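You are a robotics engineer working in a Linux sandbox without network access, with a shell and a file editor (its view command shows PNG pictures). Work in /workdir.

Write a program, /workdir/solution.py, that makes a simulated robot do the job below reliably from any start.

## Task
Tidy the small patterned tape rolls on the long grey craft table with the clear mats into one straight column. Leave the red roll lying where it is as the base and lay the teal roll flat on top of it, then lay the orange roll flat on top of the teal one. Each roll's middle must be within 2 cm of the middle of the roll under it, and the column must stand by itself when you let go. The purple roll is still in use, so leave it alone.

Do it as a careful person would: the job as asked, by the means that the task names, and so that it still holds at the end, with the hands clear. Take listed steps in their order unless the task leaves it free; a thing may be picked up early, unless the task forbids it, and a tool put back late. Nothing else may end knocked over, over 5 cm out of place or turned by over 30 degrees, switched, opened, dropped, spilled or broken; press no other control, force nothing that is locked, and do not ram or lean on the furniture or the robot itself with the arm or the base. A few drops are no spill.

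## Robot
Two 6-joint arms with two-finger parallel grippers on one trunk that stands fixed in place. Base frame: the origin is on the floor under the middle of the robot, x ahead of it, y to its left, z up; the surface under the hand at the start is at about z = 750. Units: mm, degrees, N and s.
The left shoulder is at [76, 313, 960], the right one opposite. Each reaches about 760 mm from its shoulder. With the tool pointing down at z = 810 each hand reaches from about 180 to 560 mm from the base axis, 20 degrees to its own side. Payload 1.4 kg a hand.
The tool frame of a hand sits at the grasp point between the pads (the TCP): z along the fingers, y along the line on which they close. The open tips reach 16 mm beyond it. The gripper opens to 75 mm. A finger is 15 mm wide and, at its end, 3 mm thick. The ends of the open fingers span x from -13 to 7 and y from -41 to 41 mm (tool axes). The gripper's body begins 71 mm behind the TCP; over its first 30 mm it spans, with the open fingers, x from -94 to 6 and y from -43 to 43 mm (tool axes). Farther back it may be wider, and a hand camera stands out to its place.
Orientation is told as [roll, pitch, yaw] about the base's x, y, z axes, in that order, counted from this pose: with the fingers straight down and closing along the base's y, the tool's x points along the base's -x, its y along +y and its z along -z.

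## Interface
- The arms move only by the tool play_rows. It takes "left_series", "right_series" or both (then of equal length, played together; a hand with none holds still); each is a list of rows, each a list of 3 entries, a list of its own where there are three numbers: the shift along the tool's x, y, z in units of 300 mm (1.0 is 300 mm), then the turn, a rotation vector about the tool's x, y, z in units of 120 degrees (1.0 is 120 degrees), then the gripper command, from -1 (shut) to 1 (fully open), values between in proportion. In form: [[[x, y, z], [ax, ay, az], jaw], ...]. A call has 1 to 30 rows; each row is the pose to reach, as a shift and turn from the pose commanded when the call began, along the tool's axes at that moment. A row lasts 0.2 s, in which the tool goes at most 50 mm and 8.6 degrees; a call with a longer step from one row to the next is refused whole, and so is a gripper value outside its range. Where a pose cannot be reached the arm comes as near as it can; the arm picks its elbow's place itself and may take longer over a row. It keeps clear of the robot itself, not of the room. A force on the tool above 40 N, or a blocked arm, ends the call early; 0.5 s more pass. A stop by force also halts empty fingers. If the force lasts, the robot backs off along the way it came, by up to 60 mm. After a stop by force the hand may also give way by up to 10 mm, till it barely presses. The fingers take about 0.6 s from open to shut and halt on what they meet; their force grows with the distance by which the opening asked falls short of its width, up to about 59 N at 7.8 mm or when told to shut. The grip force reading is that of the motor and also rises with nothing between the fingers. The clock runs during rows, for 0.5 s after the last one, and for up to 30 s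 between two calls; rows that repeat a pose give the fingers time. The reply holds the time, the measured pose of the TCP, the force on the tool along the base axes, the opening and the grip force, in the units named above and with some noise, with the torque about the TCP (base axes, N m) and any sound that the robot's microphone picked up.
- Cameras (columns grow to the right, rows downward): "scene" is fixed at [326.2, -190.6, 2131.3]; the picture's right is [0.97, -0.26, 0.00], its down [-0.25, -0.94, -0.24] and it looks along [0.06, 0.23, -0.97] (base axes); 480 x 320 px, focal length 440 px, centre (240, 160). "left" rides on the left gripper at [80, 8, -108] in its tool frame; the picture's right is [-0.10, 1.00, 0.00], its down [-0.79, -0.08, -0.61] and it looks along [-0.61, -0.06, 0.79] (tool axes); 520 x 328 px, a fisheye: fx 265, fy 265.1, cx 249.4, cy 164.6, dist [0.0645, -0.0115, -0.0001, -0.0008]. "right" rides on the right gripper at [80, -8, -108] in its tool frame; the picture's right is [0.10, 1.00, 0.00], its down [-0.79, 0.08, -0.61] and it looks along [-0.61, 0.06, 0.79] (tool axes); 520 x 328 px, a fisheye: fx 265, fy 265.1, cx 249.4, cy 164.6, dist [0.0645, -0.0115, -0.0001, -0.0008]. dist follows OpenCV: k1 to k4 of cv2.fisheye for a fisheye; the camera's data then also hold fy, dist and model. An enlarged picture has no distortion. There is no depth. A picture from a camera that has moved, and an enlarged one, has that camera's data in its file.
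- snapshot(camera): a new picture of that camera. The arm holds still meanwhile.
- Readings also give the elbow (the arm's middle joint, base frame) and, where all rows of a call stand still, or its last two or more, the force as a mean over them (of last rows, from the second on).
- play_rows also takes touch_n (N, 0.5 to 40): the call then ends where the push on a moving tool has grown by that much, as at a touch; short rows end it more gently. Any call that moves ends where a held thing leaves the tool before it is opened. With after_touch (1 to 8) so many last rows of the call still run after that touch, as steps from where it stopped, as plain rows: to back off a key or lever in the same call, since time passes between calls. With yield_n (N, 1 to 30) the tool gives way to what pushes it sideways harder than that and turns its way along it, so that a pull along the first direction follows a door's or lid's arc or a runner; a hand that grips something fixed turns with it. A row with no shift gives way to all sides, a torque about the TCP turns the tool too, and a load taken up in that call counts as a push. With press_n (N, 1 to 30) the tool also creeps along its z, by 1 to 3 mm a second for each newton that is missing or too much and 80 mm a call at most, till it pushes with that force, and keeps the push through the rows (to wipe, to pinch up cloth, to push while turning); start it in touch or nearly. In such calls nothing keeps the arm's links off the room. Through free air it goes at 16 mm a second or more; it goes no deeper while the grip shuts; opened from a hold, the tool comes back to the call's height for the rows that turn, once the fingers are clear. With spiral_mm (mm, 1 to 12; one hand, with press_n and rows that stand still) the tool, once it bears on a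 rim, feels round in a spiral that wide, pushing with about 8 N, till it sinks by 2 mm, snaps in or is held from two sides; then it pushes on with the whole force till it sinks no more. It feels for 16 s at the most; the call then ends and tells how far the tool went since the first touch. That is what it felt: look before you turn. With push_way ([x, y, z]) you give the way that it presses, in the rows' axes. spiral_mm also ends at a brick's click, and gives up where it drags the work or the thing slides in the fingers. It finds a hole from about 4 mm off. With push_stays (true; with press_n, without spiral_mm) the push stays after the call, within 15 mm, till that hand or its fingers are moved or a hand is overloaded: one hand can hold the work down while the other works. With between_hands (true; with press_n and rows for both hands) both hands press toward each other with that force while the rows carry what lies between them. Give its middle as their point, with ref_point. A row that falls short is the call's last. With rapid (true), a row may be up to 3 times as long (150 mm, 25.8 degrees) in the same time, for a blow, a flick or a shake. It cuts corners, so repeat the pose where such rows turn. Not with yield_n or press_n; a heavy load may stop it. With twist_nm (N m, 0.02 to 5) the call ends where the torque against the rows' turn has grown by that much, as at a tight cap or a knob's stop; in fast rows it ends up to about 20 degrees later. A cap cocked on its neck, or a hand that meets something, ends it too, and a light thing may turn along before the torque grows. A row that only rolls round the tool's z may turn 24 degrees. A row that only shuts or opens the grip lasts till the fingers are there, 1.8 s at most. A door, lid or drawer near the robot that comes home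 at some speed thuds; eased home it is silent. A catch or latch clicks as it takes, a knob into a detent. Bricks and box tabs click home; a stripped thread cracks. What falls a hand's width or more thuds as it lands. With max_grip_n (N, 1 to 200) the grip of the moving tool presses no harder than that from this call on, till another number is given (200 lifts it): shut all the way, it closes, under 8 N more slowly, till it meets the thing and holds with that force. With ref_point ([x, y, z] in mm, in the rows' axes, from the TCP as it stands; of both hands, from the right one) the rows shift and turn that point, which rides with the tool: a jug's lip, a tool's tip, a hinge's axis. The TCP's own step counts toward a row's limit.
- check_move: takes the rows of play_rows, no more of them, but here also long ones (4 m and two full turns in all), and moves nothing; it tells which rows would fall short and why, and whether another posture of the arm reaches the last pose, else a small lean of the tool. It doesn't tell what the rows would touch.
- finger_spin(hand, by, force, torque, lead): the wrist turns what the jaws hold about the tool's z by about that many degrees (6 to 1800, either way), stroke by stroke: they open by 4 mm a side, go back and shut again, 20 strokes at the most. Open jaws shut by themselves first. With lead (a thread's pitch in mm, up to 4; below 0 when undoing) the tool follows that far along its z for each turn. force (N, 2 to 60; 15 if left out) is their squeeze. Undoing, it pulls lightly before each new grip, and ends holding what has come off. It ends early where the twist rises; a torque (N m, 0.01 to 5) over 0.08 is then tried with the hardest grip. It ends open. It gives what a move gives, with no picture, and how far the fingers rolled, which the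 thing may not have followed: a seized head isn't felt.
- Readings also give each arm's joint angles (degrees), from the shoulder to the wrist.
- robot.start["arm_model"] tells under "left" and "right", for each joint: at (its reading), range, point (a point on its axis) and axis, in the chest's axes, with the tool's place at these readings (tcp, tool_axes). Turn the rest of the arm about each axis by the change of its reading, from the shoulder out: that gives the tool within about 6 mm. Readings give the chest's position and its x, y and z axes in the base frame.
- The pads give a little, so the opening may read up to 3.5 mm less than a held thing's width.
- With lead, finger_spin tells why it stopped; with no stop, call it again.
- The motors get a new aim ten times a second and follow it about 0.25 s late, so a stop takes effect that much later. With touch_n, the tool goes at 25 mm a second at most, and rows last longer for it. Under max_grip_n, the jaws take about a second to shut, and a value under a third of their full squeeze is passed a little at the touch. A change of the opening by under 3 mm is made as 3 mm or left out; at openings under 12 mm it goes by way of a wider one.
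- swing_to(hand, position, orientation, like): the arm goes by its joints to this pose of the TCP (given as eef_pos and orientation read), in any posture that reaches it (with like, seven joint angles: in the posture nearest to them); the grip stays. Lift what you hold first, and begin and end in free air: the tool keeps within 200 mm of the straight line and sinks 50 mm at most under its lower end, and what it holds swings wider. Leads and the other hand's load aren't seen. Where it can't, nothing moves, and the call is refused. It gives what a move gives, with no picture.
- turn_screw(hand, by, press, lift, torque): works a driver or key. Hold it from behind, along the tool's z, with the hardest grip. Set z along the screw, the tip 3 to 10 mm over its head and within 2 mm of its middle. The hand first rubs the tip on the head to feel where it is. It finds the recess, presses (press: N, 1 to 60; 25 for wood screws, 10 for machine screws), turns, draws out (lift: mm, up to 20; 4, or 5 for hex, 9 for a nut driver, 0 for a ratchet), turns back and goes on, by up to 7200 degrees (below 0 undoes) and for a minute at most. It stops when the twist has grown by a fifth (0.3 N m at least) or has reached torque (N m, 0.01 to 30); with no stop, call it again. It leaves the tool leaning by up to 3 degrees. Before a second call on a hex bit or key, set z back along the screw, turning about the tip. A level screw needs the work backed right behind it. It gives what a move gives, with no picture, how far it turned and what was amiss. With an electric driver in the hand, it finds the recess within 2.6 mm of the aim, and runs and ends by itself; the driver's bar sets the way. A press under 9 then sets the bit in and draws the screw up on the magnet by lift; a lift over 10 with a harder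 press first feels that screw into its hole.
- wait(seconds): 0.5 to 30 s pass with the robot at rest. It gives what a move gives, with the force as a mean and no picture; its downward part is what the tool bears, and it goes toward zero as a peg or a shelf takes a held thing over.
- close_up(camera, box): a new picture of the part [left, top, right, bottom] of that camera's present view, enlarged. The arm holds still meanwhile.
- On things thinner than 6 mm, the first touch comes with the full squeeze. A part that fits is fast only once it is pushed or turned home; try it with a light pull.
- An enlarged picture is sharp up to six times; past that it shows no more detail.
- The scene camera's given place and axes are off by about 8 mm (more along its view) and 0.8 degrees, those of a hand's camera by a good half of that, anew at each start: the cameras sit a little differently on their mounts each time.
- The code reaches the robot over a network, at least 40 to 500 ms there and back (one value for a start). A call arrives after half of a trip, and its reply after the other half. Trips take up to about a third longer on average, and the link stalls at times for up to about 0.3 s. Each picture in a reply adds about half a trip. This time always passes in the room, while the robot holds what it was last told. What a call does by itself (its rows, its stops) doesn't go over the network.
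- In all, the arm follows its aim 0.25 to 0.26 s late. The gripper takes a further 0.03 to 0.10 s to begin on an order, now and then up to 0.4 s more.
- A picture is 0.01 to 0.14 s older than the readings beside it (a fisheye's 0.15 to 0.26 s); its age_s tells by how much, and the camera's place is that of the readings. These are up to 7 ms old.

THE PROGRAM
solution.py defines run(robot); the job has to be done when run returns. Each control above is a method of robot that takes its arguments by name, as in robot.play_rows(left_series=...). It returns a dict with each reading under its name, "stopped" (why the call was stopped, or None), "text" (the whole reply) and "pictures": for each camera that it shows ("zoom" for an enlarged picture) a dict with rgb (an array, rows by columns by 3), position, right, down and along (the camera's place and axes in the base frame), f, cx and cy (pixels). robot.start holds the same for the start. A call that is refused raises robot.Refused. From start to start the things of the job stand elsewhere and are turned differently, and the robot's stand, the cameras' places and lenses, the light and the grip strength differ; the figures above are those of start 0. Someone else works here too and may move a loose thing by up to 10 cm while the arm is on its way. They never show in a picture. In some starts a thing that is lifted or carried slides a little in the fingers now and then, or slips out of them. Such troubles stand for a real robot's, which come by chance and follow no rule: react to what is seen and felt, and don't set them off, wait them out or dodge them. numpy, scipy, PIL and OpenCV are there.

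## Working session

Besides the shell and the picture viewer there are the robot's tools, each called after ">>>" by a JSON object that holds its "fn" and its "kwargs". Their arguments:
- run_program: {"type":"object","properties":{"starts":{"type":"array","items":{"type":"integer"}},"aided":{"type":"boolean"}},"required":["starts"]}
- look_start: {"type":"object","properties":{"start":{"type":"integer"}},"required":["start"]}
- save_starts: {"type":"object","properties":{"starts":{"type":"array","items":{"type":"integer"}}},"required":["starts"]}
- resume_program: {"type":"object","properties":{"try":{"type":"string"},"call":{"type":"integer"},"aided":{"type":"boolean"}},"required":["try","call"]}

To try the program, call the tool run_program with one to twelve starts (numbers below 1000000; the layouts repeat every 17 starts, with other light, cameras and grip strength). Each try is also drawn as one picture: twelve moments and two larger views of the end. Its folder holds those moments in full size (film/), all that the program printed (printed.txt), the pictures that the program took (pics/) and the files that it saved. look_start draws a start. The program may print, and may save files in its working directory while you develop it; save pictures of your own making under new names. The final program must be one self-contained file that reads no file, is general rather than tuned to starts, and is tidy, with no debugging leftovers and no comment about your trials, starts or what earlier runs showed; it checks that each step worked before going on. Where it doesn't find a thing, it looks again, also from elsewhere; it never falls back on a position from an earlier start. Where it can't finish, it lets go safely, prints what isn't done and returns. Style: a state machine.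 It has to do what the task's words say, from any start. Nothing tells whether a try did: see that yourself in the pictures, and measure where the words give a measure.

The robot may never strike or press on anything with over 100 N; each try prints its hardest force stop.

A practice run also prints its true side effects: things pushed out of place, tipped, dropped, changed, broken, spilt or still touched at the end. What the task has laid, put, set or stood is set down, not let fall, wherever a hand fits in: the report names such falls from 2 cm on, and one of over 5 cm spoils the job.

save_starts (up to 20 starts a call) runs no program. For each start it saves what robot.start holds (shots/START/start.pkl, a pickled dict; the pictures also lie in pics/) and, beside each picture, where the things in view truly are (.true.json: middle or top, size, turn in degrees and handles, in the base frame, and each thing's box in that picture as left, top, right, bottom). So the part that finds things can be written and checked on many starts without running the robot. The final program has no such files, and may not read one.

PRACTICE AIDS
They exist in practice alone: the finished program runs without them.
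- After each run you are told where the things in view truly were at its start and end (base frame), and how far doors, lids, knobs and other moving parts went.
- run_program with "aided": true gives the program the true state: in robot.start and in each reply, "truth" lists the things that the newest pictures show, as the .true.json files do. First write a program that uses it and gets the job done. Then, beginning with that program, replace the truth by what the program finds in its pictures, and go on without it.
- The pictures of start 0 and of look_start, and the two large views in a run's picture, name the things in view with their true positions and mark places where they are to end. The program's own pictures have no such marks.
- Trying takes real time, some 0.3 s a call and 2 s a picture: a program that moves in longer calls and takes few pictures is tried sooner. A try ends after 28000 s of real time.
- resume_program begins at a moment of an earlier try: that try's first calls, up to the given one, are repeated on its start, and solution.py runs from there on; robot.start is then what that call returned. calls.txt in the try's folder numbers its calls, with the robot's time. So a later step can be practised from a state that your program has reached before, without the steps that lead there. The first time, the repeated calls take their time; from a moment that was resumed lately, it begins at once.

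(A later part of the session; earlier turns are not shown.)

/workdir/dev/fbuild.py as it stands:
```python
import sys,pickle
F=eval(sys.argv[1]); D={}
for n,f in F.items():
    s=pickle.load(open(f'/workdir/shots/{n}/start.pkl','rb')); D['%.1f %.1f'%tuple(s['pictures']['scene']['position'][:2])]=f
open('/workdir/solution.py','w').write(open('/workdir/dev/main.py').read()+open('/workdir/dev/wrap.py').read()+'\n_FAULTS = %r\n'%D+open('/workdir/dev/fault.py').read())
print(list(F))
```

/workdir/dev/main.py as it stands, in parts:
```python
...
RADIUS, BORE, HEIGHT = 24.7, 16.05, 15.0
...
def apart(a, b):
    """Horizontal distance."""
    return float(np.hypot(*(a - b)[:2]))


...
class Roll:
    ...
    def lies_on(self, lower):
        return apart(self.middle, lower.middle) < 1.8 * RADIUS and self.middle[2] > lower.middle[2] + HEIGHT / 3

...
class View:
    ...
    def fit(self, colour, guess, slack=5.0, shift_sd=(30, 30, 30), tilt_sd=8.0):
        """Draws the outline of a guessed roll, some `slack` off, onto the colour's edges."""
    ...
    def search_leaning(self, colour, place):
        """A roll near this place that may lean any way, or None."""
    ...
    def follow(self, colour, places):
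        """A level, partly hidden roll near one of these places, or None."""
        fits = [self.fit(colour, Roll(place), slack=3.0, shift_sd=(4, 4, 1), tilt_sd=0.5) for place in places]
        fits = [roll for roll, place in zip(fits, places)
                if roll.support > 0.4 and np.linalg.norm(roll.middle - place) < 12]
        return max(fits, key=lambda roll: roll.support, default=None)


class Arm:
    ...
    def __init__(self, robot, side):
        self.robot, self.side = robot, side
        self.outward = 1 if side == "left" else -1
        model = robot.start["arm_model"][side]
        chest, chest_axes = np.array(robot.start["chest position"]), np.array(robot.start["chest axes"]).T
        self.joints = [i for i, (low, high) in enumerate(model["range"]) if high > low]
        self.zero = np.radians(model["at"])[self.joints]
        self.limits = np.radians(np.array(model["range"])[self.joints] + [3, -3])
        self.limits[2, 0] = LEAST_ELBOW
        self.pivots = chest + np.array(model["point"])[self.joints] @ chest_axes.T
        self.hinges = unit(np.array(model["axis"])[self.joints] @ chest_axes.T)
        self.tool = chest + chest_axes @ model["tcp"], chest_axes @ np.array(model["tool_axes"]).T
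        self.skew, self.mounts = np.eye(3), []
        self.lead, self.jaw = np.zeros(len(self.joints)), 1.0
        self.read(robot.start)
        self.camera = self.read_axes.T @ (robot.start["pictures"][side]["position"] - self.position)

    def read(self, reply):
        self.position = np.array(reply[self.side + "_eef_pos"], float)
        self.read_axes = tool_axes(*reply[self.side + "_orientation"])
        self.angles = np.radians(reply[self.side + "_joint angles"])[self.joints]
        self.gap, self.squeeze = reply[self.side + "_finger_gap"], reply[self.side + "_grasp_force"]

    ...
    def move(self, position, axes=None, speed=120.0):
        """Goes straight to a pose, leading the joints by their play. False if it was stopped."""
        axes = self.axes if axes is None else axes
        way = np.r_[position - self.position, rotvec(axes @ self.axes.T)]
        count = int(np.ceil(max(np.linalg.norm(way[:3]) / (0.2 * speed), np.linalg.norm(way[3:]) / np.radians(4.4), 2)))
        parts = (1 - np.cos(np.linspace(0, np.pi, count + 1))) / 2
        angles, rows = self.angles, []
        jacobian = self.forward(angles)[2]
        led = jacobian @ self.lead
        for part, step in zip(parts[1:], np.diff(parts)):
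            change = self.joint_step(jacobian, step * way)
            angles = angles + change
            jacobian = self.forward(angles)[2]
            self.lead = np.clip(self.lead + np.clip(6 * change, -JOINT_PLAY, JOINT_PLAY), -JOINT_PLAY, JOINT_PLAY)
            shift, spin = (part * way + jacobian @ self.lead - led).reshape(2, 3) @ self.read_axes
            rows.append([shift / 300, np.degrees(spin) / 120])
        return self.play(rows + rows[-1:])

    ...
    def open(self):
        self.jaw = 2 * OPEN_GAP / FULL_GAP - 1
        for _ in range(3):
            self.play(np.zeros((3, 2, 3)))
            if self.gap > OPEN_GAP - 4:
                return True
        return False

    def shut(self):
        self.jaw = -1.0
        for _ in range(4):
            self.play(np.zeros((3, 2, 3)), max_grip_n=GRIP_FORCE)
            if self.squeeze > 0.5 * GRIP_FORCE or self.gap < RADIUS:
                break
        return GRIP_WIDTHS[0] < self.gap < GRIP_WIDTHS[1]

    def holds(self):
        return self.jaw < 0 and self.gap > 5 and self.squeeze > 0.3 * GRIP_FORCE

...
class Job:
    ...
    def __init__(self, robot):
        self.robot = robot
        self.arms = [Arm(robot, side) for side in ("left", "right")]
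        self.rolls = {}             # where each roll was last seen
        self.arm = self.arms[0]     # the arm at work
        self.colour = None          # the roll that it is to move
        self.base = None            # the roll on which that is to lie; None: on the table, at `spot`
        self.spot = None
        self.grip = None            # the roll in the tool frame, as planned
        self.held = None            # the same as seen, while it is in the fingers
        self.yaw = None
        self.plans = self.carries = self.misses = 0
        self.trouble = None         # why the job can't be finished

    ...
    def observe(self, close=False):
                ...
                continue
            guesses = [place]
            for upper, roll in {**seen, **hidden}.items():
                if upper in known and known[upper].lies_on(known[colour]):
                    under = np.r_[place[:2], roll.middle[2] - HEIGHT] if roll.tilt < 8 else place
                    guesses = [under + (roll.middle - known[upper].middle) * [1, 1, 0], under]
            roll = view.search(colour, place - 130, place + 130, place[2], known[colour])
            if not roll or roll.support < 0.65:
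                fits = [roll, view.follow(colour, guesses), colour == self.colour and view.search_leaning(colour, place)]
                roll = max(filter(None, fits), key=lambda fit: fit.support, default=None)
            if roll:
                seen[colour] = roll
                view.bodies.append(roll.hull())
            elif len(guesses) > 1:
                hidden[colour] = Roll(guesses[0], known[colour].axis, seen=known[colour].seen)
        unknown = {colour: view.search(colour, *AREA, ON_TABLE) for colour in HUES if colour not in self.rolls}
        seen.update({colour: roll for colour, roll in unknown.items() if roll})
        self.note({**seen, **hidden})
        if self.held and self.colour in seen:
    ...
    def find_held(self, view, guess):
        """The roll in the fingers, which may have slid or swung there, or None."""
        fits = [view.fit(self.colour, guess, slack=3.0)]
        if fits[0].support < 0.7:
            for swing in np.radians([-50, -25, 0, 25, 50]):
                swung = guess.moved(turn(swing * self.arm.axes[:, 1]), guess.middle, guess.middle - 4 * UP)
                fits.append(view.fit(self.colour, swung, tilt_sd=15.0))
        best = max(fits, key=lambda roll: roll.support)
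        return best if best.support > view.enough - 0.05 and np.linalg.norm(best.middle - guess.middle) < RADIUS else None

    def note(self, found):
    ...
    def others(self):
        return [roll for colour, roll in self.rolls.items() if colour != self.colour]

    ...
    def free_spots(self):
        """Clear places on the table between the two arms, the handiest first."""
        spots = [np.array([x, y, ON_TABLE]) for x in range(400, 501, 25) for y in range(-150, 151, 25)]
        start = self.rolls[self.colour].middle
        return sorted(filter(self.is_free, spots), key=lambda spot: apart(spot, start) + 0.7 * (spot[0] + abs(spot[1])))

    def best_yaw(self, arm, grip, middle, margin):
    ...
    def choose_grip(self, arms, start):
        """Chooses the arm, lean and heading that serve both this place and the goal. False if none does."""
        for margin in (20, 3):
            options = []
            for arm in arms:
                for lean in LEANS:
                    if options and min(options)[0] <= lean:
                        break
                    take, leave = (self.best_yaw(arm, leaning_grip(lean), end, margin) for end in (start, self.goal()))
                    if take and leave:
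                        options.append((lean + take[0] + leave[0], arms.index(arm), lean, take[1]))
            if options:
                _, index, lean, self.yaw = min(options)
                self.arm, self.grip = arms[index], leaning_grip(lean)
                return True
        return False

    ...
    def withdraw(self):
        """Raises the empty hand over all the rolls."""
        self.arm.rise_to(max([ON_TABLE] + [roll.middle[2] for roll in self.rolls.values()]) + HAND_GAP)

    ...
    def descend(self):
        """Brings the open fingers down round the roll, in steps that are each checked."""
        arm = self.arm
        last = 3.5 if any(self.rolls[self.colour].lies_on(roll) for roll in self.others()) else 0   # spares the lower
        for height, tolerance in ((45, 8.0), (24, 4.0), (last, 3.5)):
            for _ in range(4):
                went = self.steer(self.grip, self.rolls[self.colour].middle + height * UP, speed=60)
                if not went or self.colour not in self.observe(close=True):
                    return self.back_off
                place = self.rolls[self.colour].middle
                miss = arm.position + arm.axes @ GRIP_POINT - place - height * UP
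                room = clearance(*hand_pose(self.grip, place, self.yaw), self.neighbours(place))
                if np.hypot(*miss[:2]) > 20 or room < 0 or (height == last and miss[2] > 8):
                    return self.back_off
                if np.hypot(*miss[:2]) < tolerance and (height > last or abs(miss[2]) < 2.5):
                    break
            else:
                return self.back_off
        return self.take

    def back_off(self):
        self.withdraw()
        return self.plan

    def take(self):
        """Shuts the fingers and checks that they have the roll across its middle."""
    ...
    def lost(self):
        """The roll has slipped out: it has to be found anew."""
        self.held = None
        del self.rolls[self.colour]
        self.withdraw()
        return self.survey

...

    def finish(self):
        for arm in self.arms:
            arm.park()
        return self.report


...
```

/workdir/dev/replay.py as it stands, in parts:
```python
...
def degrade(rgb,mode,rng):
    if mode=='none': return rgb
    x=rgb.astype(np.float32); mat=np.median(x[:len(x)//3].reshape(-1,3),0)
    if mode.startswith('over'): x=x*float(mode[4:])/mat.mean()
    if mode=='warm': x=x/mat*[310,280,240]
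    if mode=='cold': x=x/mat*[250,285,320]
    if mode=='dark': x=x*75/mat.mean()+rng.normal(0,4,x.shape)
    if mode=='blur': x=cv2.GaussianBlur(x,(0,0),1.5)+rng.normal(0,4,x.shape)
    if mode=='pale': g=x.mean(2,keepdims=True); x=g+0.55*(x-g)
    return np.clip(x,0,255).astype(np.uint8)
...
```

>>> {"fn": "run_program", "kwargs": {"starts": [77,1116,1011,1024,1060,1114,1148,1097,1042,1124,1068,1142], "aided": true}}

```text
start 77: the program ran to its end; ended at 91 s after 57 calls; force stops 0; side effects: none; picture: runs/028_start77/film.png
truly, at the start (base frame, mm): washi tape middle [435.0, 272.0, 759.0], turned 132.0 degrees; washi tape middle [590.0, 50.0, 759.0], turned -90.0 degrees; washi tape middle [555.0, -37.0, 759.0], turned -15.0 degrees; washi tape middle [680.0, -56.0, 759.0], turned 145.0 degrees; craft mat middle [602.0, 55.0, 751.0], turned -91.0 degrees
truly, at the end (base frame, mm): washi tape middle [591.0, 46.0, 774.0], turned 113.0 degrees; washi tape middle [590.0, 50.0, 759.0], turned -90.0 degrees; washi tape middle [591.0, 47.0, 789.0], turned -7.0 degrees; washi tape middle [680.0, -56.0, 759.0], turned 145.0 degrees
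Done: teal lies on red and orange on teal.
survey plan approach descend take carry centre touch_down release inspect survey plan approach descend take carry centre touch_down release inspect survey plan finish

start 1116: the program ran to its end; ended at 94 s after 61 calls; force stops 0; side effects: none; picture: runs/028_start1116/film.png
truly, at the start (base frame, mm): washi tape middle [597.0, 234.0, 759.0], turned -160.0 degrees; washi tape middle [540.0, 50.0, 759.0], turned -90.0 degrees; washi tape middle [519.0, -69.0, 759.0], turned 102.0 degrees; washi tape middle [741.0, 175.0, 759.0], turned -179.0 degrees; craft mat middle [552.0, 55.0, 751.0], turned -91.0 degrees
truly, at the end (base frame, mm): washi tape middle [539.0, 50.0, 774.0], turned 179.0 degrees; washi tape middle [540.0, 50.0, 759.0], turned -90.0 degrees; washi tape middle [540.0, 51.0, 789.0], turned 113.0 degrees; washi tape middle [741.0, 175.0, 759.0], turned -179.0 degrees; craft mat middle [532.0, -772.0, 751.0], turned -91.0 degrees
Done: teal lies on red and orange on teal.
survey plan approach descend take carry centre touch_down release inspect survey plan approach descend take carry centre touch_down release inspect survey plan finish

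start 1011: the program ran to its end; ended at 110 s after 59 calls; force stops 0; side effects: none; picture: runs/028_start1011/film.png
truly, at the start (base frame, mm): washi tape middle [451.0, 183.0, 759.0], turned 12.0 degrees; washi tape middle [590.0, 0.0, 759.0], turned -90.0 degrees; washi tape middle [498.0, -46.0, 759.0], turned -11.0 degrees; washi tape middle [690.0, 19.0, 759.0], turned -53.0 degrees; craft mat middle [602.0, 5.0, 751.0], turned -91.0 degrees
truly, at the end (base frame, mm): washi tape middle [592.0, -1.0, 774.0], turned -2.0 degrees; washi tape middle [590.0, 0.0, 759.0], turned -90.0 degrees; washi tape middle [591.0, -3.0, 789.0], turned -28.0 degrees; washi tape middle [690.0, 19.0, 759.0], turned -53.0 degrees
Done: teal lies on red and orange on teal.
survey plan approach descend take carry centre touch_down release inspect survey plan approach descend take carry centre touch_down release inspect survey plan finish

start 1024: the program ran to its end; ended at 96 s after 57 calls; force stops 0; side effects: none; picture: runs/028_start1024/film.png
truly, at the start (base frame, mm): washi tape middle [512.0, 76.0, 759.0], turned -48.0 degrees; washi tape middle [490.0, 0.0, 759.0], turned -90.0 degrees; washi tape middle [483.0, -230.0, 759.0], turned 12.0 degrees; washi tape middle [679.0, -77.0, 759.0], turned 7.0 degrees; craft mat middle [502.0, 5.0, 751.0], turned -91.0 degrees; paint bottle middle [729.0, -329.0, 817.0], turned 128.0 degrees; paint bottle middle [749.0, -296.0, 817.0], turned 159.0 degrees; paint bottle middle [721.0, -367.0, 817.0], turned 87.0 degrees
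truly, at the end (base frame, mm): washi tape middle [491.0, 0.0, 774.0], turned -39.0 degrees; washi tape middle [490.0, 0.0, 759.0], turned -90.0 degrees; washi tape middle [492.0, 2.0, 789.0], turned 30.0 degrees; washi tape middle [679.0, -77.0, 759.0], turned 7.0 degrees
Done: teal lies on red and orange on teal.
survey plan approach descend take carry centre touch_down release inspect survey plan approach descend take carry centre touch_down release inspect survey plan finish

start 1060: the program ran to its end; ended at 85 s after 59 calls; force stops 0; side effects: none; picture: runs/028_start1060/film.png
truly, at the start (base frame, mm): washi tape middle [385.0, 149.0, 759.0], turned 90.0 degrees; washi tape middle [540.0, -50.0, 759.0], turned -90.0 degrees; washi tape middle [472.0, -76.0, 759.0], turned -89.0 degrees; washi tape middle [673.0, 90.0, 759.0], turned 111.0 degrees; craft mat middle [552.0, -45.0, 751.0], turned -91.0 degrees
truly, at the end (base frame, mm): washi tape middle [540.0, -51.0, 774.0], turned 62.0 degrees; washi tape middle [540.0, -50.0, 759.0], turned -90.0 degrees; washi tape middle [540.0, -51.0, 789.0], turned -91.0 degrees; washi tape middle [673.0, 90.0, 759.0], turned 111.0 degrees
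Done: teal lies on red and orange on teal.
survey plan approach descend take carry centre touch_down release inspect survey plan approach descend take carry centre touch_down release inspect survey plan finish

start 1114: the program ran to its end; ended at 116 s after 73 calls; force stops 0; side effects: none; picture: runs/028_start1114/film.png
truly, at the start (base frame, mm): washi tape middle [435.0, 272.0, 759.0], turned 132.0 degrees; washi tape middle [590.0, 50.0, 759.0], turned -90.0 degrees; washi tape middle [555.0, -37.0, 759.0], turned -15.0 degrees; washi tape middle [680.0, -56.0, 759.0], turned 145.0 degrees; craft mat middle [602.0, 55.0, 751.0], turned -91.0 degrees
truly, at the end (base frame, mm): washi tape middle [591.0, 48.0, 774.0], turned 95.0 degrees; washi tape middle [590.0, 50.0, 759.0], turned -90.0 degrees; washi tape middle [594.0, 49.0, 789.0], turned -5.0 degrees; washi tape middle [680.0, -56.0, 759.0], turned 145.0 degrees
Done: teal lies on red and orange on teal.
survey plan approach descend take carry [!20 stopped in row 12 (left hand): the held thing left the tool; the comma] lost survey plan approach descend take carry centre touch_down release inspect survey plan approach descend take carry centre touch_down release inspect survey plan finish

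start 1148: the program ran to its end; ended at 91 s after 61 calls; force stops 0; side effects: none; picture: runs/028_start1148/film.png
truly, at the start (base frame, mm): washi tape middle [435.0, 272.0, 759.0], turned 132.0 degrees; washi tape middle [590.0, 50.0, 759.0], turned -90.0 degrees; washi tape middle [555.0, -37.0, 759.0], turned -15.0 degrees; washi tape middle [680.0, -56.0, 759.0], turned 145.0 degrees; craft mat middle [602.0, 55.0, 751.0], turned -91.0 degrees
truly, at the end (base frame, mm): washi tape middle [594.0, 46.0, 774.0], turned 111.0 degrees; washi tape middle [590.0, 50.0, 759.0], turned -90.0 degrees; washi tape middle [594.0, 47.0, 789.0], turned -7.0 degrees; washi tape middle [680.0, -56.0, 759.0], turned 145.0 degrees
Done: teal lies on red and orange on teal.
survey plan approach descend take carry centre touch_down release inspect survey plan approach descend take carry centre touch_down release inspect survey plan finish

start 1097: the program ran to its end; ended at 84 s after 57 calls; force stops 0; side effects: none; picture: runs/028_start1097/film.png
truly, at the start (base frame, mm): washi tape middle [435.0, 272.0, 759.0], turned 132.0 degrees; washi tape middle [590.0, 50.0, 759.0], turned -90.0 degrees; washi tape middle [555.0, -37.0, 759.0], turned -15.0 degrees; washi tape middle [680.0, -56.0, 759.0], turned 145.0 degrees; craft mat middle [602.0, 55.0, 751.0], turned -91.0 degrees
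truly, at the end (base frame, mm): washi tape middle [590.0, 49.0, 774.0], turned 93.0 degrees; washi tape middle [590.0, 50.0, 759.0], turned -90.0 degrees; washi tape middle [592.0, 49.0, 789.0], turned -5.0 degrees; washi tape middle [680.0, -56.0, 759.0], turned 145.0 degrees
Done: teal lies on red and orange on teal.
survey plan approach descend take carry centre touch_down release inspect survey plan approach descend take carry centre touch_down release inspect survey plan finish

start 1042: the program ran to its end; ended at 93 s after 57 calls; force stops 0; side effects: none; picture: runs/028_start1042/film.png
truly, at the start (base frame, mm): washi tape middle [528.0, 176.0, 759.0], turned 175.0 degrees; washi tape middle [540.0, 50.0, 759.0], turned -90.0 degrees; washi tape middle [424.0, -29.0, 759.0], turned 8.0 degrees; washi tape middle [583.0, -23.0, 759.0], turned 132.0 degrees; craft mat middle [552.0, 55.0, 751.0], turned -91.0 degrees
truly, at the end (base frame, mm): washi tape middle [540.0, 48.0, 774.0], turned 151.0 degrees; washi tape middle [540.0, 50.0, 759.0], turned -90.0 degrees; washi tape middle [540.0, 49.0, 789.0], turned 29.0 degrees; washi tape middle [583.0, -23.0, 759.0], turned 132.0 degrees; craft mat middle [532.0, -772.0, 751.0], turned -91.0 degrees
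Done: teal lies on red and orange on teal.
survey plan approach descend take carry centre touch_down release inspect survey plan approach descend take carry centre touch_down release inspect survey plan finish

start 1124: the program ran to its end; ended at 83 s after 57 calls; force stops 0; side effects: none; picture: runs/028_start1124/film.png
truly, at the start (base frame, mm): washi tape middle [466.0, 88.0, 759.0], turned 33.0 degrees; washi tape middle [590.0, 0.0, 759.0], turned -90.0 degrees; washi tape middle [441.0, -242.0, 759.0], turned -179.0 degrees; washi tape middle [666.0, 113.0, 759.0], turned -148.0 degrees; craft mat middle [602.0, 5.0, 751.0], turned -91.0 degrees
truly, at the end (base frame, mm): washi tape middle [592.0, -1.0, 774.0], turned 29.0 degrees; washi tape middle [590.0, 0.0, 759.0], turned -90.0 degrees; washi tape middle [592.0, 1.0, 789.0], turned -151.0 degrees; washi tape middle [666.0, 113.0, 759.0], turned -148.0 degrees
Done: teal lies on red and orange on teal.
survey plan approach descend take carry centre touch_down release inspect survey plan approach descend take carry centre touch_down release inspect survey plan finish

start 1068: the program ran to its end; ended at 81 s after 57 calls; force stops 0; side effects: none; picture: runs/028_start1068/film.png
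truly, at the start (base frame, mm): washi tape middle [338.0, 13.0, 759.0], turned 160.0 degrees; washi tape middle [490.0, -50.0, 759.0], turned -90.0 degrees; washi tape middle [519.0, -130.0, 759.0], turned -133.0 degrees; washi tape middle [702.0, -1.0, 759.0], turned 110.0 degrees; craft mat middle [502.0, -45.0, 751.0], turned -91.0 degrees; paint bottle middle [729.0, -379.0, 817.0], turned 128.0 degrees; paint bottle middle [749.0, -346.0, 817.0], turned 159.0 degrees; paint bottle middle [721.0, -417.0, 817.0], turned 87.0 degrees
truly, at the end (base frame, mm): washi tape middle [489.0, -52.0, 774.0], turned 150.0 degrees; washi tape middle [490.0, -50.0, 759.0], turned -90.0 degrees; washi tape middle [488.0, -52.0, 789.0], turned -122.0 degrees; washi tape middle [702.0, -1.0, 759.0], turned 110.0 degrees; scrap tub middle [630.0, 680.0, 790.0], turned -90.0 degrees; paint bottle middle [721.0, -417.0, 817.0], turned 87.0 degrees; paint bottle middle [725.0, -457.0, 817.0], turned -4.0 degrees
Done: teal lies on red and orange on teal.
survey plan approach descend take carry centre touch_down release inspect survey plan approach descend take carry centre touch_down release inspect survey plan finish

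start 1142: the program ran to its end; ended at 117 s after 61 calls; force stops 0; side effects: none; picture: runs/028_start1142/film.png
truly, at the start (base frame, mm): washi tape middle [437.0, 63.0, 759.0], turned -149.0 degrees; washi tape middle [540.0, 0.0, 759.0], turned -90.0 degrees; washi tape middle [460.0, -283.0, 759.0], turned 27.0 degrees; washi tape middle [591.0, 100.0, 759.0], turned 106.0 degrees; craft mat middle [552.0, 5.0, 751.0], turned -91.0 degrees; scrap tub middle [680.0, 730.0, 790.0], turned -90.0 degrees; paint bottle middle [779.0, -329.0, 817.0], turned 128.0 degrees; paint bottle middle [771.0, -367.0, 817.0], turned 87.0 degrees
truly, at the end (base frame, mm): washi tape middle [539.0, 1.0, 774.0], turned -150.0 degrees; washi tape middle [540.0, 0.0, 759.0], turned -90.0 degrees; washi tape middle [541.0, 1.0, 789.0], turned 57.0 degrees; washi tape middle [591.0, 100.0, 759.0], turned 106.0 degrees
Done: teal lies on red and orange on teal.
survey plan approach descend take carry centre touch_down release inspect survey plan approach descend take carry centre touch_down release inspect survey plan finish
```

```bash
cd /workdir && for f in $(grep -l "left the tool" runs/*/dev.txt); do echo == $f; grep -B4 -A9 -m1 "left the tool" $f | grep -v "^      true\|plan " | cut -c1-200; done 2>/dev/null | head -120; OMP_NUM_THREADS=1 python3 dev/stats.py runs/018* runs/019* runs/028* | cut -c1-200
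```

```text
== runs/012_start29/dev.txt
TAKE call 45 t 60.8
   look 47 skew [-0.5 -3.   0.1] red [493.8  56.  755. ] t0.0 s0.82 v0.13 | orange [480.7 -10.8 755.3] t0.3 s0.93 v0.85 | teal [496.6  53.9 769.9] t0.1 s0.82 v0.52 HELD [ 3.8  0.5 12.3] [-18.8   1.5 -
CARRY call 47 t 63.8
   !! 48 stopped in row 5 (left hand): the held thing left the tool; the commanded pose is now the measured one []
   move l [479.7 -10.8 822.3] by [ 0.   0.  54.2] err [ 0.9 -1.  -4. ] [-0.   0.1  0.1] gap 18.3 0.0
   move l [466.6   1.  820.8] by [-14.   12.8   2.5] err [ -4.1   1.2 -12.2] [ 0.7  1.2 -0.1] gap 0.0 17.9
LOST call 49 t 69.2
   move l [462.5   2.2 853.6] by [ 0.  0. 45.] err [ 0.  -0.1  0.9] [0.4 0.  0.3] gap 0.0 18.2
SURVEY call 50 t 70.9
   move l [290. 450. 930.] by [-172.5  447.9   75.5] err [-2.2 -1.2 -9.1] [-1.  -0.3 -0.3] gap 0.0 18.6
   rolls {'red': array([493.8,  56. , 755. ]), 'teal': array([496.6,  53.9, 769.9]), 'purple': array([623.4, -33.9, 752. ]), 'orange': array([480.4,   3.6, 759.5])}
PLAN call 53 t 75.9
== runs/014_start38/dev.txt
   look 20 skew [ 0.1 -0.3 -0. ] red [489.7  -5.1 759.4] t0.0 s0.85 v1.00 | teal [523.6  47.3 793.1] t0.1 s0.87 v0.80 HELD [ 1.   0.2 11.2] [-18.3  -0.4 -54.3]
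CENTRE call 20 t 26.9
   !! 21 stopped in row 6 (left hand): the held thing left the tool; the commanded pose is now the measured one []
   move l [487.4  -3.7 805.3] by [-34.  -52.4   1.3] err [ 3.6  5.3 -2. ] [ 0.  -0.3  0.1] gap 42.2 24.4
CARRY call 21 t 29.6
   move l [522.3  45.2 805. ] by [31.3 43.6  1.7] err [-0.1  1.7  0.5] [ 0.2 -0.1  0.6] gap 42.2 25.0
   look 23 skew [ 0.2 -0.6 -0.1] red [491.   -3.5 759.5] t0.0 s0.85 v1.00 | teal [529.1  41.1 780.4] t10.0 s0.87 v0.83 HELD [-0.3 -0.7 26.7] [-27.7   0.2 -50.2]
CENTRE call 23 t 31.0
   move l [522.2  46.9 819.6] by [ 0.   0.  14.1] err [-1.5  0.1 -4.3] [-0.   0.6 -0.3] gap 42.2 25.0
   move l [480.6   4.6 817.7] by [-40.1 -42.4   2.4] err [ 1.1 -1.1  2.6] [ 0.1 -0.  -0.2] gap 42.2 24.8
== runs/015_start39/dev.txt
   move l [545.1  76.6 767.4] by [  0.    0.  -17.8] err [ 0.1 -0.6 16.8] [ 1.2 -0.5 -0.4] gap 42.2 22.9
   look 97 skew [-2.7 -1.2  1.2] red [546.9  81.4 748. ] t0.2 s0.86 v0.58 | teal [549.6  78.6 779.5] t4.6 s0.87 v0.80 | purple [587.  -16.4 751.5] t0.0 s0.71 v0.13 HELD [-0.6 -0.1  6.9] [-16.7  33.3 -
   !! 98 stopped in row 4 (left hand): the held thing left the tool; the commanded pose is now the measured one []
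   move l [545.2  76.  766.3] by [  0.    0.  -17.9] err [ 2.2  1.1 12.6] [ 3.1 -2.  -0.5] gap 14.6 20.9
   look 99 skew [-2.7 -1.2  1.2] red [549.9  80.3 749.2] t0.1 s0.79 v0.55 | purple [589.9 -21.1 752.1] t0.0 s0.45 v0.15 HELD [-0.6 -0.1  6.9] [-16.7  33.3 -43.6]
CARRY call 99 t 116.5
   move l [547.4  77.1 798.9] by [ 0.  0. 20.] err [-0.7 -2.8 -6.2] [-1.   0.2  0.1] gap 14.6 20.9
   move l [546.7  74.3 798.9] by [0.  0.  6.2] err [ 0.   0.2 -1.1] [0. 0. 0.] gap 14.6 21.0
SET_ASIDE call 101 t 119.5
   move l [473.3   1.2 800.1] by [-73.4 -73.3   2.3] err [1.4 0.8 1. ] [-0.6 -0.1  0.1] gap 14.6 21.0
== runs/015_start48/dev.txt
   move r [507.  -18.8 782.9] by [  1.6   1.7 -20.3] err [1.2 1.  0.9] [ 0.2 -0.7  0.1] gap 68.3 0.1
   look 45 skew [ 2.8 -0.  -1. ] red [486.2 -43.5 759.1] t1.5 s0.64 v1.00 | teal [507.9 -17.7 768.7] t26.3 s0.94 v0.87 
TAKE call 45 t 58.6
   !! 46 stopped in row 1 (right hand): the held thing left the tool; the commanded pose is now the measured one []
   look 47 skew [ 1.6  0.1 -0.6] red [485.4 -42.8 759.4] t0.0 s0.80 v0.76 | teal [505.5 -19.9 770.4] t25.5 s0.83 v0.81 HELD [ 5.7 -0.3  9.5] [-40.5   2.4 -40.5]
CARRY call 47 t 60.8
   move r [507.1 -18.4 805.3] by [ 0.   0.  24.1] err [-0.7 -0.9 -1.2] [-0.1  0.3  0. ] gap 43.2 22.2
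   move r [451.4   6.4 807.7] by [-55.   25.7   3.6] err [-0.3  0.2 -0.4] [-0.1  0.2 -0.1] gap 43.2 22.0
   look 50 skew [ 2.9  1.4 -1.8] red [488.8 -43.7 762. ] t0.0 s0.90 v1.00 | orange [ 516.3 -127.3  762.2] t2.2 s0.91 v0.61 | teal [455.8   9.7 795.9] t1.8 s0.87 v0.78 HELD [ 3.8  0.1 12.1] [-40.    2.
CENTRE call 50 t 64.6
== runs/019_start75/dev.txt
TAKE call 16 t 20.6
   look 18 skew [-0.1  0.7  0. ] teal [410.4 119.9 759.3] t0.1 s0.90 v0.82 HELD [ 2.5 -0.3 12.5] [-23.5   0.5 -52.2]
CARRY call 18 t 23.5
   move l [407.9 121.3 806.9] by [ 0.   0.  35.2] err [ 2.4 -1.   4.6] [-0.2 -0.6 -0.2] gap 47.6 20.7
   !! 20 stopped in row 8 (left hand): the held thing left the tool; the commanded pose is now the measured one []
   move l [534.6   6.7 807.5] by [ 124.3 -113.6   -4. ] err [-8.7  9.5 -0.1] [0.2 0.2 0.9] gap 26.5 0.2
LOST call 20 t 27.8
SURVEY call 20 t 27.8
   move l [290. 450. 930.] by [-235.9  433.8  122.6] err [-0.3 -1.1  1.7] [ 0.5 -0.2 -0.3] gap 0.0 17.7
   rolls {'red': array([500. , -42.6, 759.5]), 'orange': array([421.1, -66.8, 759.5]), 'purple': array([703.4,  75.4, 759.5]), 'teal': array([507.8,  58.5, 759.5])}
PLAN call 23 t 33.1
APPROACH call 23 t 33.1
== runs/028_start1114/dev.txt
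   look 18 skew [-0.6 -1.   0.4] teal [436.4 271.5 755.4] t0.3 s0.91 v0.83 HELD [ 2.4 -0.1 11.8] [-33.1   1.1 -46.8]
CARRY call 18 t 22.7
   move l [431.6 271.9 805.5] by [ 0.   0.  39.1] err [ 2.7 -0.2  2.6] [-0.  -0.4 -0. ] gap 47.9 20.6
   !! 20 stopped in row 12 (left hand): the held thing left the tool; the commanded pose is now the measured one []
   move l [618.1 111.6 806.6] by [ 183.8 -160.1   -1.5] err [-5.4  6.4  1.7] [0.6 0.1 0.8] gap 16.2 0.1
LOST call 20 t 28.5
SURVEY call 20 t 28.5
   move l [290. 450. 930.] by [-322.7  332.   121.7] err [0.  0.5 0.8] [ 0.5  0.1 -0.2] gap 1.0 0.0
   rolls {'red': array([598. ,  55. , 759.5]), 'orange': array([562.8, -32.1, 759.5]), 'purple': array([688.1, -51.3, 759.5]), 'teal': array([604.6, 144.4, 759.5])}
PLAN call 23 t 33.4
APPROACH call 23 t 33.4
018_start57 target 0.88 held 0.84 base 0.58 slides [] jumps [] zerr -7 3 waits 0 lean [20, 25]
018_start58 target 0.86 held 0.88 base 0.53 slides [(52, 4.7, 1)] jumps [] zerr -12 6 waits 0 lean [20, 25]
018_start59 target 0.85 held 0.87 base 0.60 slides [(25, 2.3, 1)] jumps [] zerr -9 6 waits 0 lean [35, 40]
018_start60 target 0.85 held 0.83 base 0.51 slides [(27, 4.5, 1), (52, 3.2, 3)] jumps [] zerr -6 5 waits 0 lean [30, 35]
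018_start61 target 0.83 held 0.87 base 0.60 slides [] jumps [] zerr -6 4 waits 0 lean [20]
018_start62 target 0.87 held 0.91 base 0.55 slides [] jumps [] zerr -6 2 waits 0 lean [25, 30, 35]
018_start63 target 0.92 held 0.85 base 0.59 slides [] jumps [] zerr -4 3 waits 0 lean [20]
018_start64 target 0.83 held 0.83 base 0.58 slides [] jumps [] zerr -11 7 waits 0 lean [25, 30, 35]
018_start65 target 0.84 held 0.79 base 0.53 slides [] jumps [(48, 'purple', 44)] zerr -7 4 waits 0 lean [20]
018_start66 target 0.86 held 0.84 base 0.59 slides [] jumps [] zerr -9 3 waits 0 lean [25, 30, 35]
018_start67 target 0.85 held 0.80 base 0.51 slides [(23, 2.1, 5)] jumps [] zerr -10 4 waits 0 lean [25, 30]
018_start68 target 0.87 held 0.85 base 0.52 slides [] jumps [] zerr -12 6 waits 0 lean [25, 30, 35]
019_start69 target 0.88 held 0.85 base 0.59 slides [] jumps [] zerr -12 2 waits 0 lean [20, 25]
019_start70 target 0.86 held 0.88 base 0.66 slides [] jumps [] zerr -10 13 waits 1 lean [40, 45]
019_start71 target 0.86 held 0.87 base 0.58 slides [] jumps [] zerr -11 7 waits 0 lean [25, 30]
019_start72 target 0.88 held 0.82 base 0.55 slides [(48, 3.5, 5)] jumps [] zerr -11 11 waits 0 lean [20]
019_start73 target 0.85 held 0.87 base 0.62 slides [(25, 7.1, 6)] jumps [] zerr -7 2 waits 0 lean [20, 25]
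019_start74 target 0.89 held 0.86 base 0.66 slides [] jumps [] zerr -5 7 waits 0 lean [20, 25]
019_start75 target 0.88 held 0.89 base 0.60 slides [] jumps [] zerr -11 5 waits 0 lean [20, 25]
019_start76 target 0.83 held 0.87 base 0.56 slides [] jumps [] zerr -9 3 waits 0 lean [35, 40]
019_start77 target 0.46 held 0.00 base 0.76 slides [(23, 4.9, 1), (79, 3.4, 45), (107, 2.8, 3), (149, 3.2, 1), (187, 2.7, 1), (247, 2.8, 3), (297, 2.8, 1), (357, 2.8, 1)] jumps [] zerr -13 8 waits 0 l
019_start78 target 0.87 held 0.81 base 0.63 slides [] jumps [] zerr -6 4 waits 0 lean [20]
019_start79 target 0.85 held 0.87 base 0.55 slides [(52, 10.0, 1)] jumps [] zerr -5 4 waits 0 lean [20, 25, 30, 35]
019_start80 target 0.89 held 0.90 base 0.61 slides [] jumps [] zerr -5 2 waits 0 lean [20]
028_start1011 target 0.80 held 0.66 base 0.58 slides [(50, 11.5, 9)] jumps [] zerr -12 3 waits 0 lean [35, 40]
028_start1024 target 0.88 held 0.83 base 0.56 slides [] jumps [] zerr -8 3 waits 0 lean [20]
028_start1042 target 0.80 held 0.83 base 0.55 slides [] jumps [] zerr -4 3 waits 0 lean [20, 25]
028_start1060 target 0.88 held 0.86 base 0.64 slides [(50, 2.3, 1)] jumps [] zerr -6 4 waits 0 lean [20, 25]
028_start1068 target 0.85 held 0.75 base 0.57 slides [(23, 2.9, 2)] jumps [(46, 'purple', 41)] zerr -8 4 waits 0 lean [20]
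028_start1097 target 0.85 held 0.84 base 0.50 slides [(23, 6.2, 1)] jumps [] zerr -6 12 waits 0 lean [25, 35]
028_start1114 target 0.79 held 0.84 base 0.53 slides [(39, 2.5, 2)] jumps [] zerr -8 3 waits 0 lean [30, 35]
028_start1116 target 0.87 held 0.87 base 0.62 slides [] jumps [] zerr -5 5 waits 0 lean [20, 25, 30]
028_start1124 target 0.85 held 0.84 base 0.62 slides [] jumps [] zerr -7 4 waits 0 lean [35, 40]
028_start1142 target 0.84 held 0.88 base 0.62 slides [] jumps [] zerr -9 4 waits 0 lean [25, 30]
028_start1148 target 0.85 held 0.84 base 0.59 slides [] jumps [] zerr -7 3 waits 0 lean [30, 35]
028_start77 target 0.81 held 0.80 base 0.59 slides [] jumps [(21, 'purple', 33), (30, 'purple', 31)] zerr -6 4 waits 0 lean [30, 35]
```

```bash
cd /workdir && python3 - <<'EOF'
p='dev/replay.py'; s=open(p).read()
s=s.replace("    if mode=='dark':","""    if mode=='amber': x=x/mat*[235,160,110]
    if mode=='amberclip': x=x/mat*[290,210,160]
    if mode=='blue': x=x/mat*[125,170,235]
    if mode=='green': x=x/mat*[160,220,160]
    if mode=='dark':""")
open(p,'w').write(s)
EOF
OMP_NUM_THREADS=1 timeout 570 python3 dev/replay.py none,amber,amberclip,blue,green,warm,over280,dark,blur runs/018_start57 runs/018_start60 runs/018_start65 runs/019_start70 runs/019_start73 runs/028_start1097 2>&1 | cut -c1-250
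```

```text
== none
  target 60/60 err med 0.0 p95 0.1 max 0.7  support p5 0.85 missed {} bad []
  held   64/64 err med 0.0 p95 0.1 max 0.2  support p5 0.81 missed {} bad []
  base   64/64 err med 0.0 p95 0.2 max 0.3  support p5 0.54 missed {} bad []
  under  12/12 err med 0.0 p95 0.2 max 0.2  support p5 0.59 missed {} bad []
== amber
  target 60/60 err med 0.0 p95 0.6 max 0.7  support p5 0.82 missed {} bad []
  held   64/64 err med 0.0 p95 0.2 max 0.6  support p5 0.79 missed {} bad []
  base   64/64 err med 0.1 p95 0.3 max 0.9  support p5 0.54 missed {} bad []
  under  12/12 err med 0.2 p95 0.4 max 0.5  support p5 0.59 missed {} bad []
== amberclip
  target 60/60 err med 0.6 p95 4.3 max 8.0  support p5 0.64 missed {} bad [('start57', 35, 'orange', 8), ('start60', 37, 'orange', 5), ('start65', 37, 'orange', 6)]
  held   64/64 err med 0.7 p95 2.2 max 8.8  support p5 0.55 missed {} bad [('start57', 21, 'teal', 9)]
  base   63/64 err med 0.7 p95 2.5 max 6.4  support p5 0.47 missed {('inspect', 'red'): 1} bad [('start57', 21, 'red', 5), ('start1097', 21, 'red', 6)]
  under  12/12 err med 1.2 p95 2.1 max 2.7  support p5 0.49 missed {} bad []
== blue
  target 60/60 err med 0.0 p95 0.3 max 1.3  support p5 0.81 missed {} bad []
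  held   64/64 err med 0.0 p95 0.2 max 1.4  support p5 0.83 missed {} bad []
  base   64/64 err med 0.1 p95 0.4 max 0.6  support p5 0.54 missed {} bad []
  under  12/12 err med 0.1 p95 0.3 max 0.3  support p5 0.59 missed {} bad []
== green
  target 60/60 err med 0.0 p95 0.1 max 0.8  support p5 0.85 missed {} bad []
  held   64/64 err med 0.0 p95 0.2 max 0.4  support p5 0.81 missed {} bad []
  base   64/64 err med 0.0 p95 0.2 max 2.3  support p5 0.54 missed {} bad []
  under  12/12 err med 0.1 p95 0.2 max 0.2  support p5 0.59 missed {} bad []
== warm
  target 60/60 err med 0.5 p95 4.4 max 13.3  support p5 0.58 missed {} bad [('start57', 35, 'orange', 6), ('start70', 39, 'orange', 13), ('start73', 37, 'orange', 7)]
  held   63/64 err med 0.6 p95 2.7 max 7.8  support p5 0.49 missed {('carry', 'teal'): 1} bad [('start57', 21, 'teal', 8)]
  base   62/64 err med 0.7 p95 2.4 max 3.8  support p5 0.44 missed {('touch_down', 'teal'): 1, ('inspect', 'teal'): 1} bad []
  under  11/12 err med 1.2 p95 2.4 max 2.4  support p5 0.55 missed {('inspect', 'red'): 1} bad []
== over280
  target 60/60 err med 0.4 p95 2.5 max 4.0  support p5 0.70 missed {} bad []
  held   64/64 err med 0.2 p95 0.5 max 0.7  support p5 0.74 missed {} bad []
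  base   64/64 err med 0.2 p95 1.0 max 2.1  support p5 0.52 missed {} bad []
  under  12/12 err med 0.7 p95 1.1 max 1.1  support p5 0.55 missed {} bad []
== dark
  target 60/60 err med 0.3 p95 1.4 max 2.7  support p5 0.82 missed {} bad []
  held   64/64 err med 0.3 p95 0.9 max 1.9  support p5 0.77 missed {} bad []
  base   64/64 err med 0.3 p95 1.3 max 1.7  support p5 0.51 missed {} bad []
  under  12/12 err med 0.6 p95 1.1 max 1.2  support p5 0.54 missed {} bad []
== blur
  target 60/60 err med 0.4 p95 1.8 max 3.5  support p5 0.85 missed {} bad []
  held   64/64 err med 0.3 p95 1.1 max 1.7  support p5 0.82 missed {} bad []
  base   64/64 err med 0.4 p95 2.2 max 4.0  support p5 0.55 missed {} bad []
  under  12/12 err med 0.6 p95 2.3 max 2.6  support p5 0.58 missed {} bad []
```

```bash
cd /workdir && python3 - <<'EOF'
p='dev/main.py'
s=open(p).read()
def rep(a,b,n=1):
    global s
    assert s.count(a)==n,(a,s.count(a))
    s=s.replace(a,b)
rep('''        self.lead, self.jaw = np.zeros(len(self.joints)), 1.0
''','''        self.lead, self.jaw = np.zeros(len(self.joints)), 1.0
        self.setbacks = 0           # failed attempts, which count against choosing this arm again
''')
rep('''                        options.append((lean + take[0] + leave[0], arms.index(arm), lean, take[1]))
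''','''                        cost = lean + take[0] + leave[0] + 6 * arm.setbacks
                        options.append((cost, arms.index(arm), lean, take[1]))
''')
rep('''    def back_off(self):
        self.withdraw()
''','''    def back_off(self):
        """The grasp can't go on as planned: the hand withdraws for a new attempt."""
        self.arm.setbacks += 1
        self.withdraw()
''')
rep('''        arm = self.arm
        self.base, self.held = None, self.held or self.grip
''','''        arm = self.arm
        if self.base:
            arm.setbacks += 1
        self.base, self.held = None, self.held or self.grip
''')
rep('''        """The roll has slipped out: it has to be found anew."""
        self.held = None
''','''        """The roll has slipped. Unless the fingers catch it again, it has to be found anew."""
        self.arm.shut()
        if self.arm.holds():
            return self.set_aside
        self.held = None
''')
rep('''    def finish(self):
''','''    def finish(self):
        """Takes both hands clear."""
''')
# long lines
rep('''        count = int(np.ceil(max(np.linalg.norm(way[:3]) / (0.2 * speed), np.linalg.norm(way[3:]) / np.radians(4.4), 2)))
''','''        count = int(np.ceil(max(2, *np.linalg.norm(way.reshape(2, 3), axis=1) / [0.2 * speed, np.radians(4.4)])))
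''')
rep('''                fits = [roll, view.follow(colour, guesses), colour == self.colour and view.search_leaning(colour, place)]
                roll = max(filter(None, fits), key=lambda fit: fit.support, default=None)
''','''                leaning = view.search_leaning(colour, place) if colour == self.colour else None
                fits = filter(None, [roll, view.follow(colour, guesses), leaning])
                roll = max(fits, key=lambda fit: fit.support, default=None)
''')
rep('''        return best if best.support > view.enough - 0.05 and np.linalg.norm(best.middle - guess.middle) < RADIUS else None
''','''        near = np.linalg.norm(best.middle - guess.middle) < RADIUS
        return best if near and best.support > view.enough - 0.05 else None
''')
rep('''        last = 3.5 if any(self.rolls[self.colour].lies_on(roll) for roll in self.others()) else 0   # spares the lower
''','''        piled = any(self.rolls[self.colour].lies_on(roll) for roll in self.others())
        last = 3.5 if piled else 0          # so that the fingertips don't pinch the roll underneath
''')
rep('''        return sorted(filter(self.is_free, spots), key=lambda spot: apart(spot, start) + 0.7 * (spot[0] + abs(spot[1])))
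''','''        return sorted(filter(self.is_free, spots), key=lambda p: apart(p, start) + 0.7 * (p[0] + abs(p[1])))
''')
open(p,'w').write(s)
EOF
awk 'length>119 {print FILENAME": "FNR": "length}' dev/main.py; python3 -m pyflakes dev/main.py 2>&1 | head; wc -l dev/main.py; python3 dev/fbuild.py "{45:[('drop','touch_down','teal',(-22,0,18))],53:[('drop','touch_down','teal',(-25,10,18))],49:[('drop','touch_down','orange',(-22,-22,20))],37:[('shift','approach','teal',(['teal'],(70,-65)))],38:[('shift','carry','orange',(['red','teal'],(-60,70)))],40:[('relay','plan',None,None)],51:[('gone','survey',None,['orange'])],52:[('shift','descend','orange',(['orange'],(-40,-50)))]}"
```

```text
python3.13: No module named pyflakes
946 dev/main.py
[45, 53, 49, 37, 38, 40, 51, 52]
```

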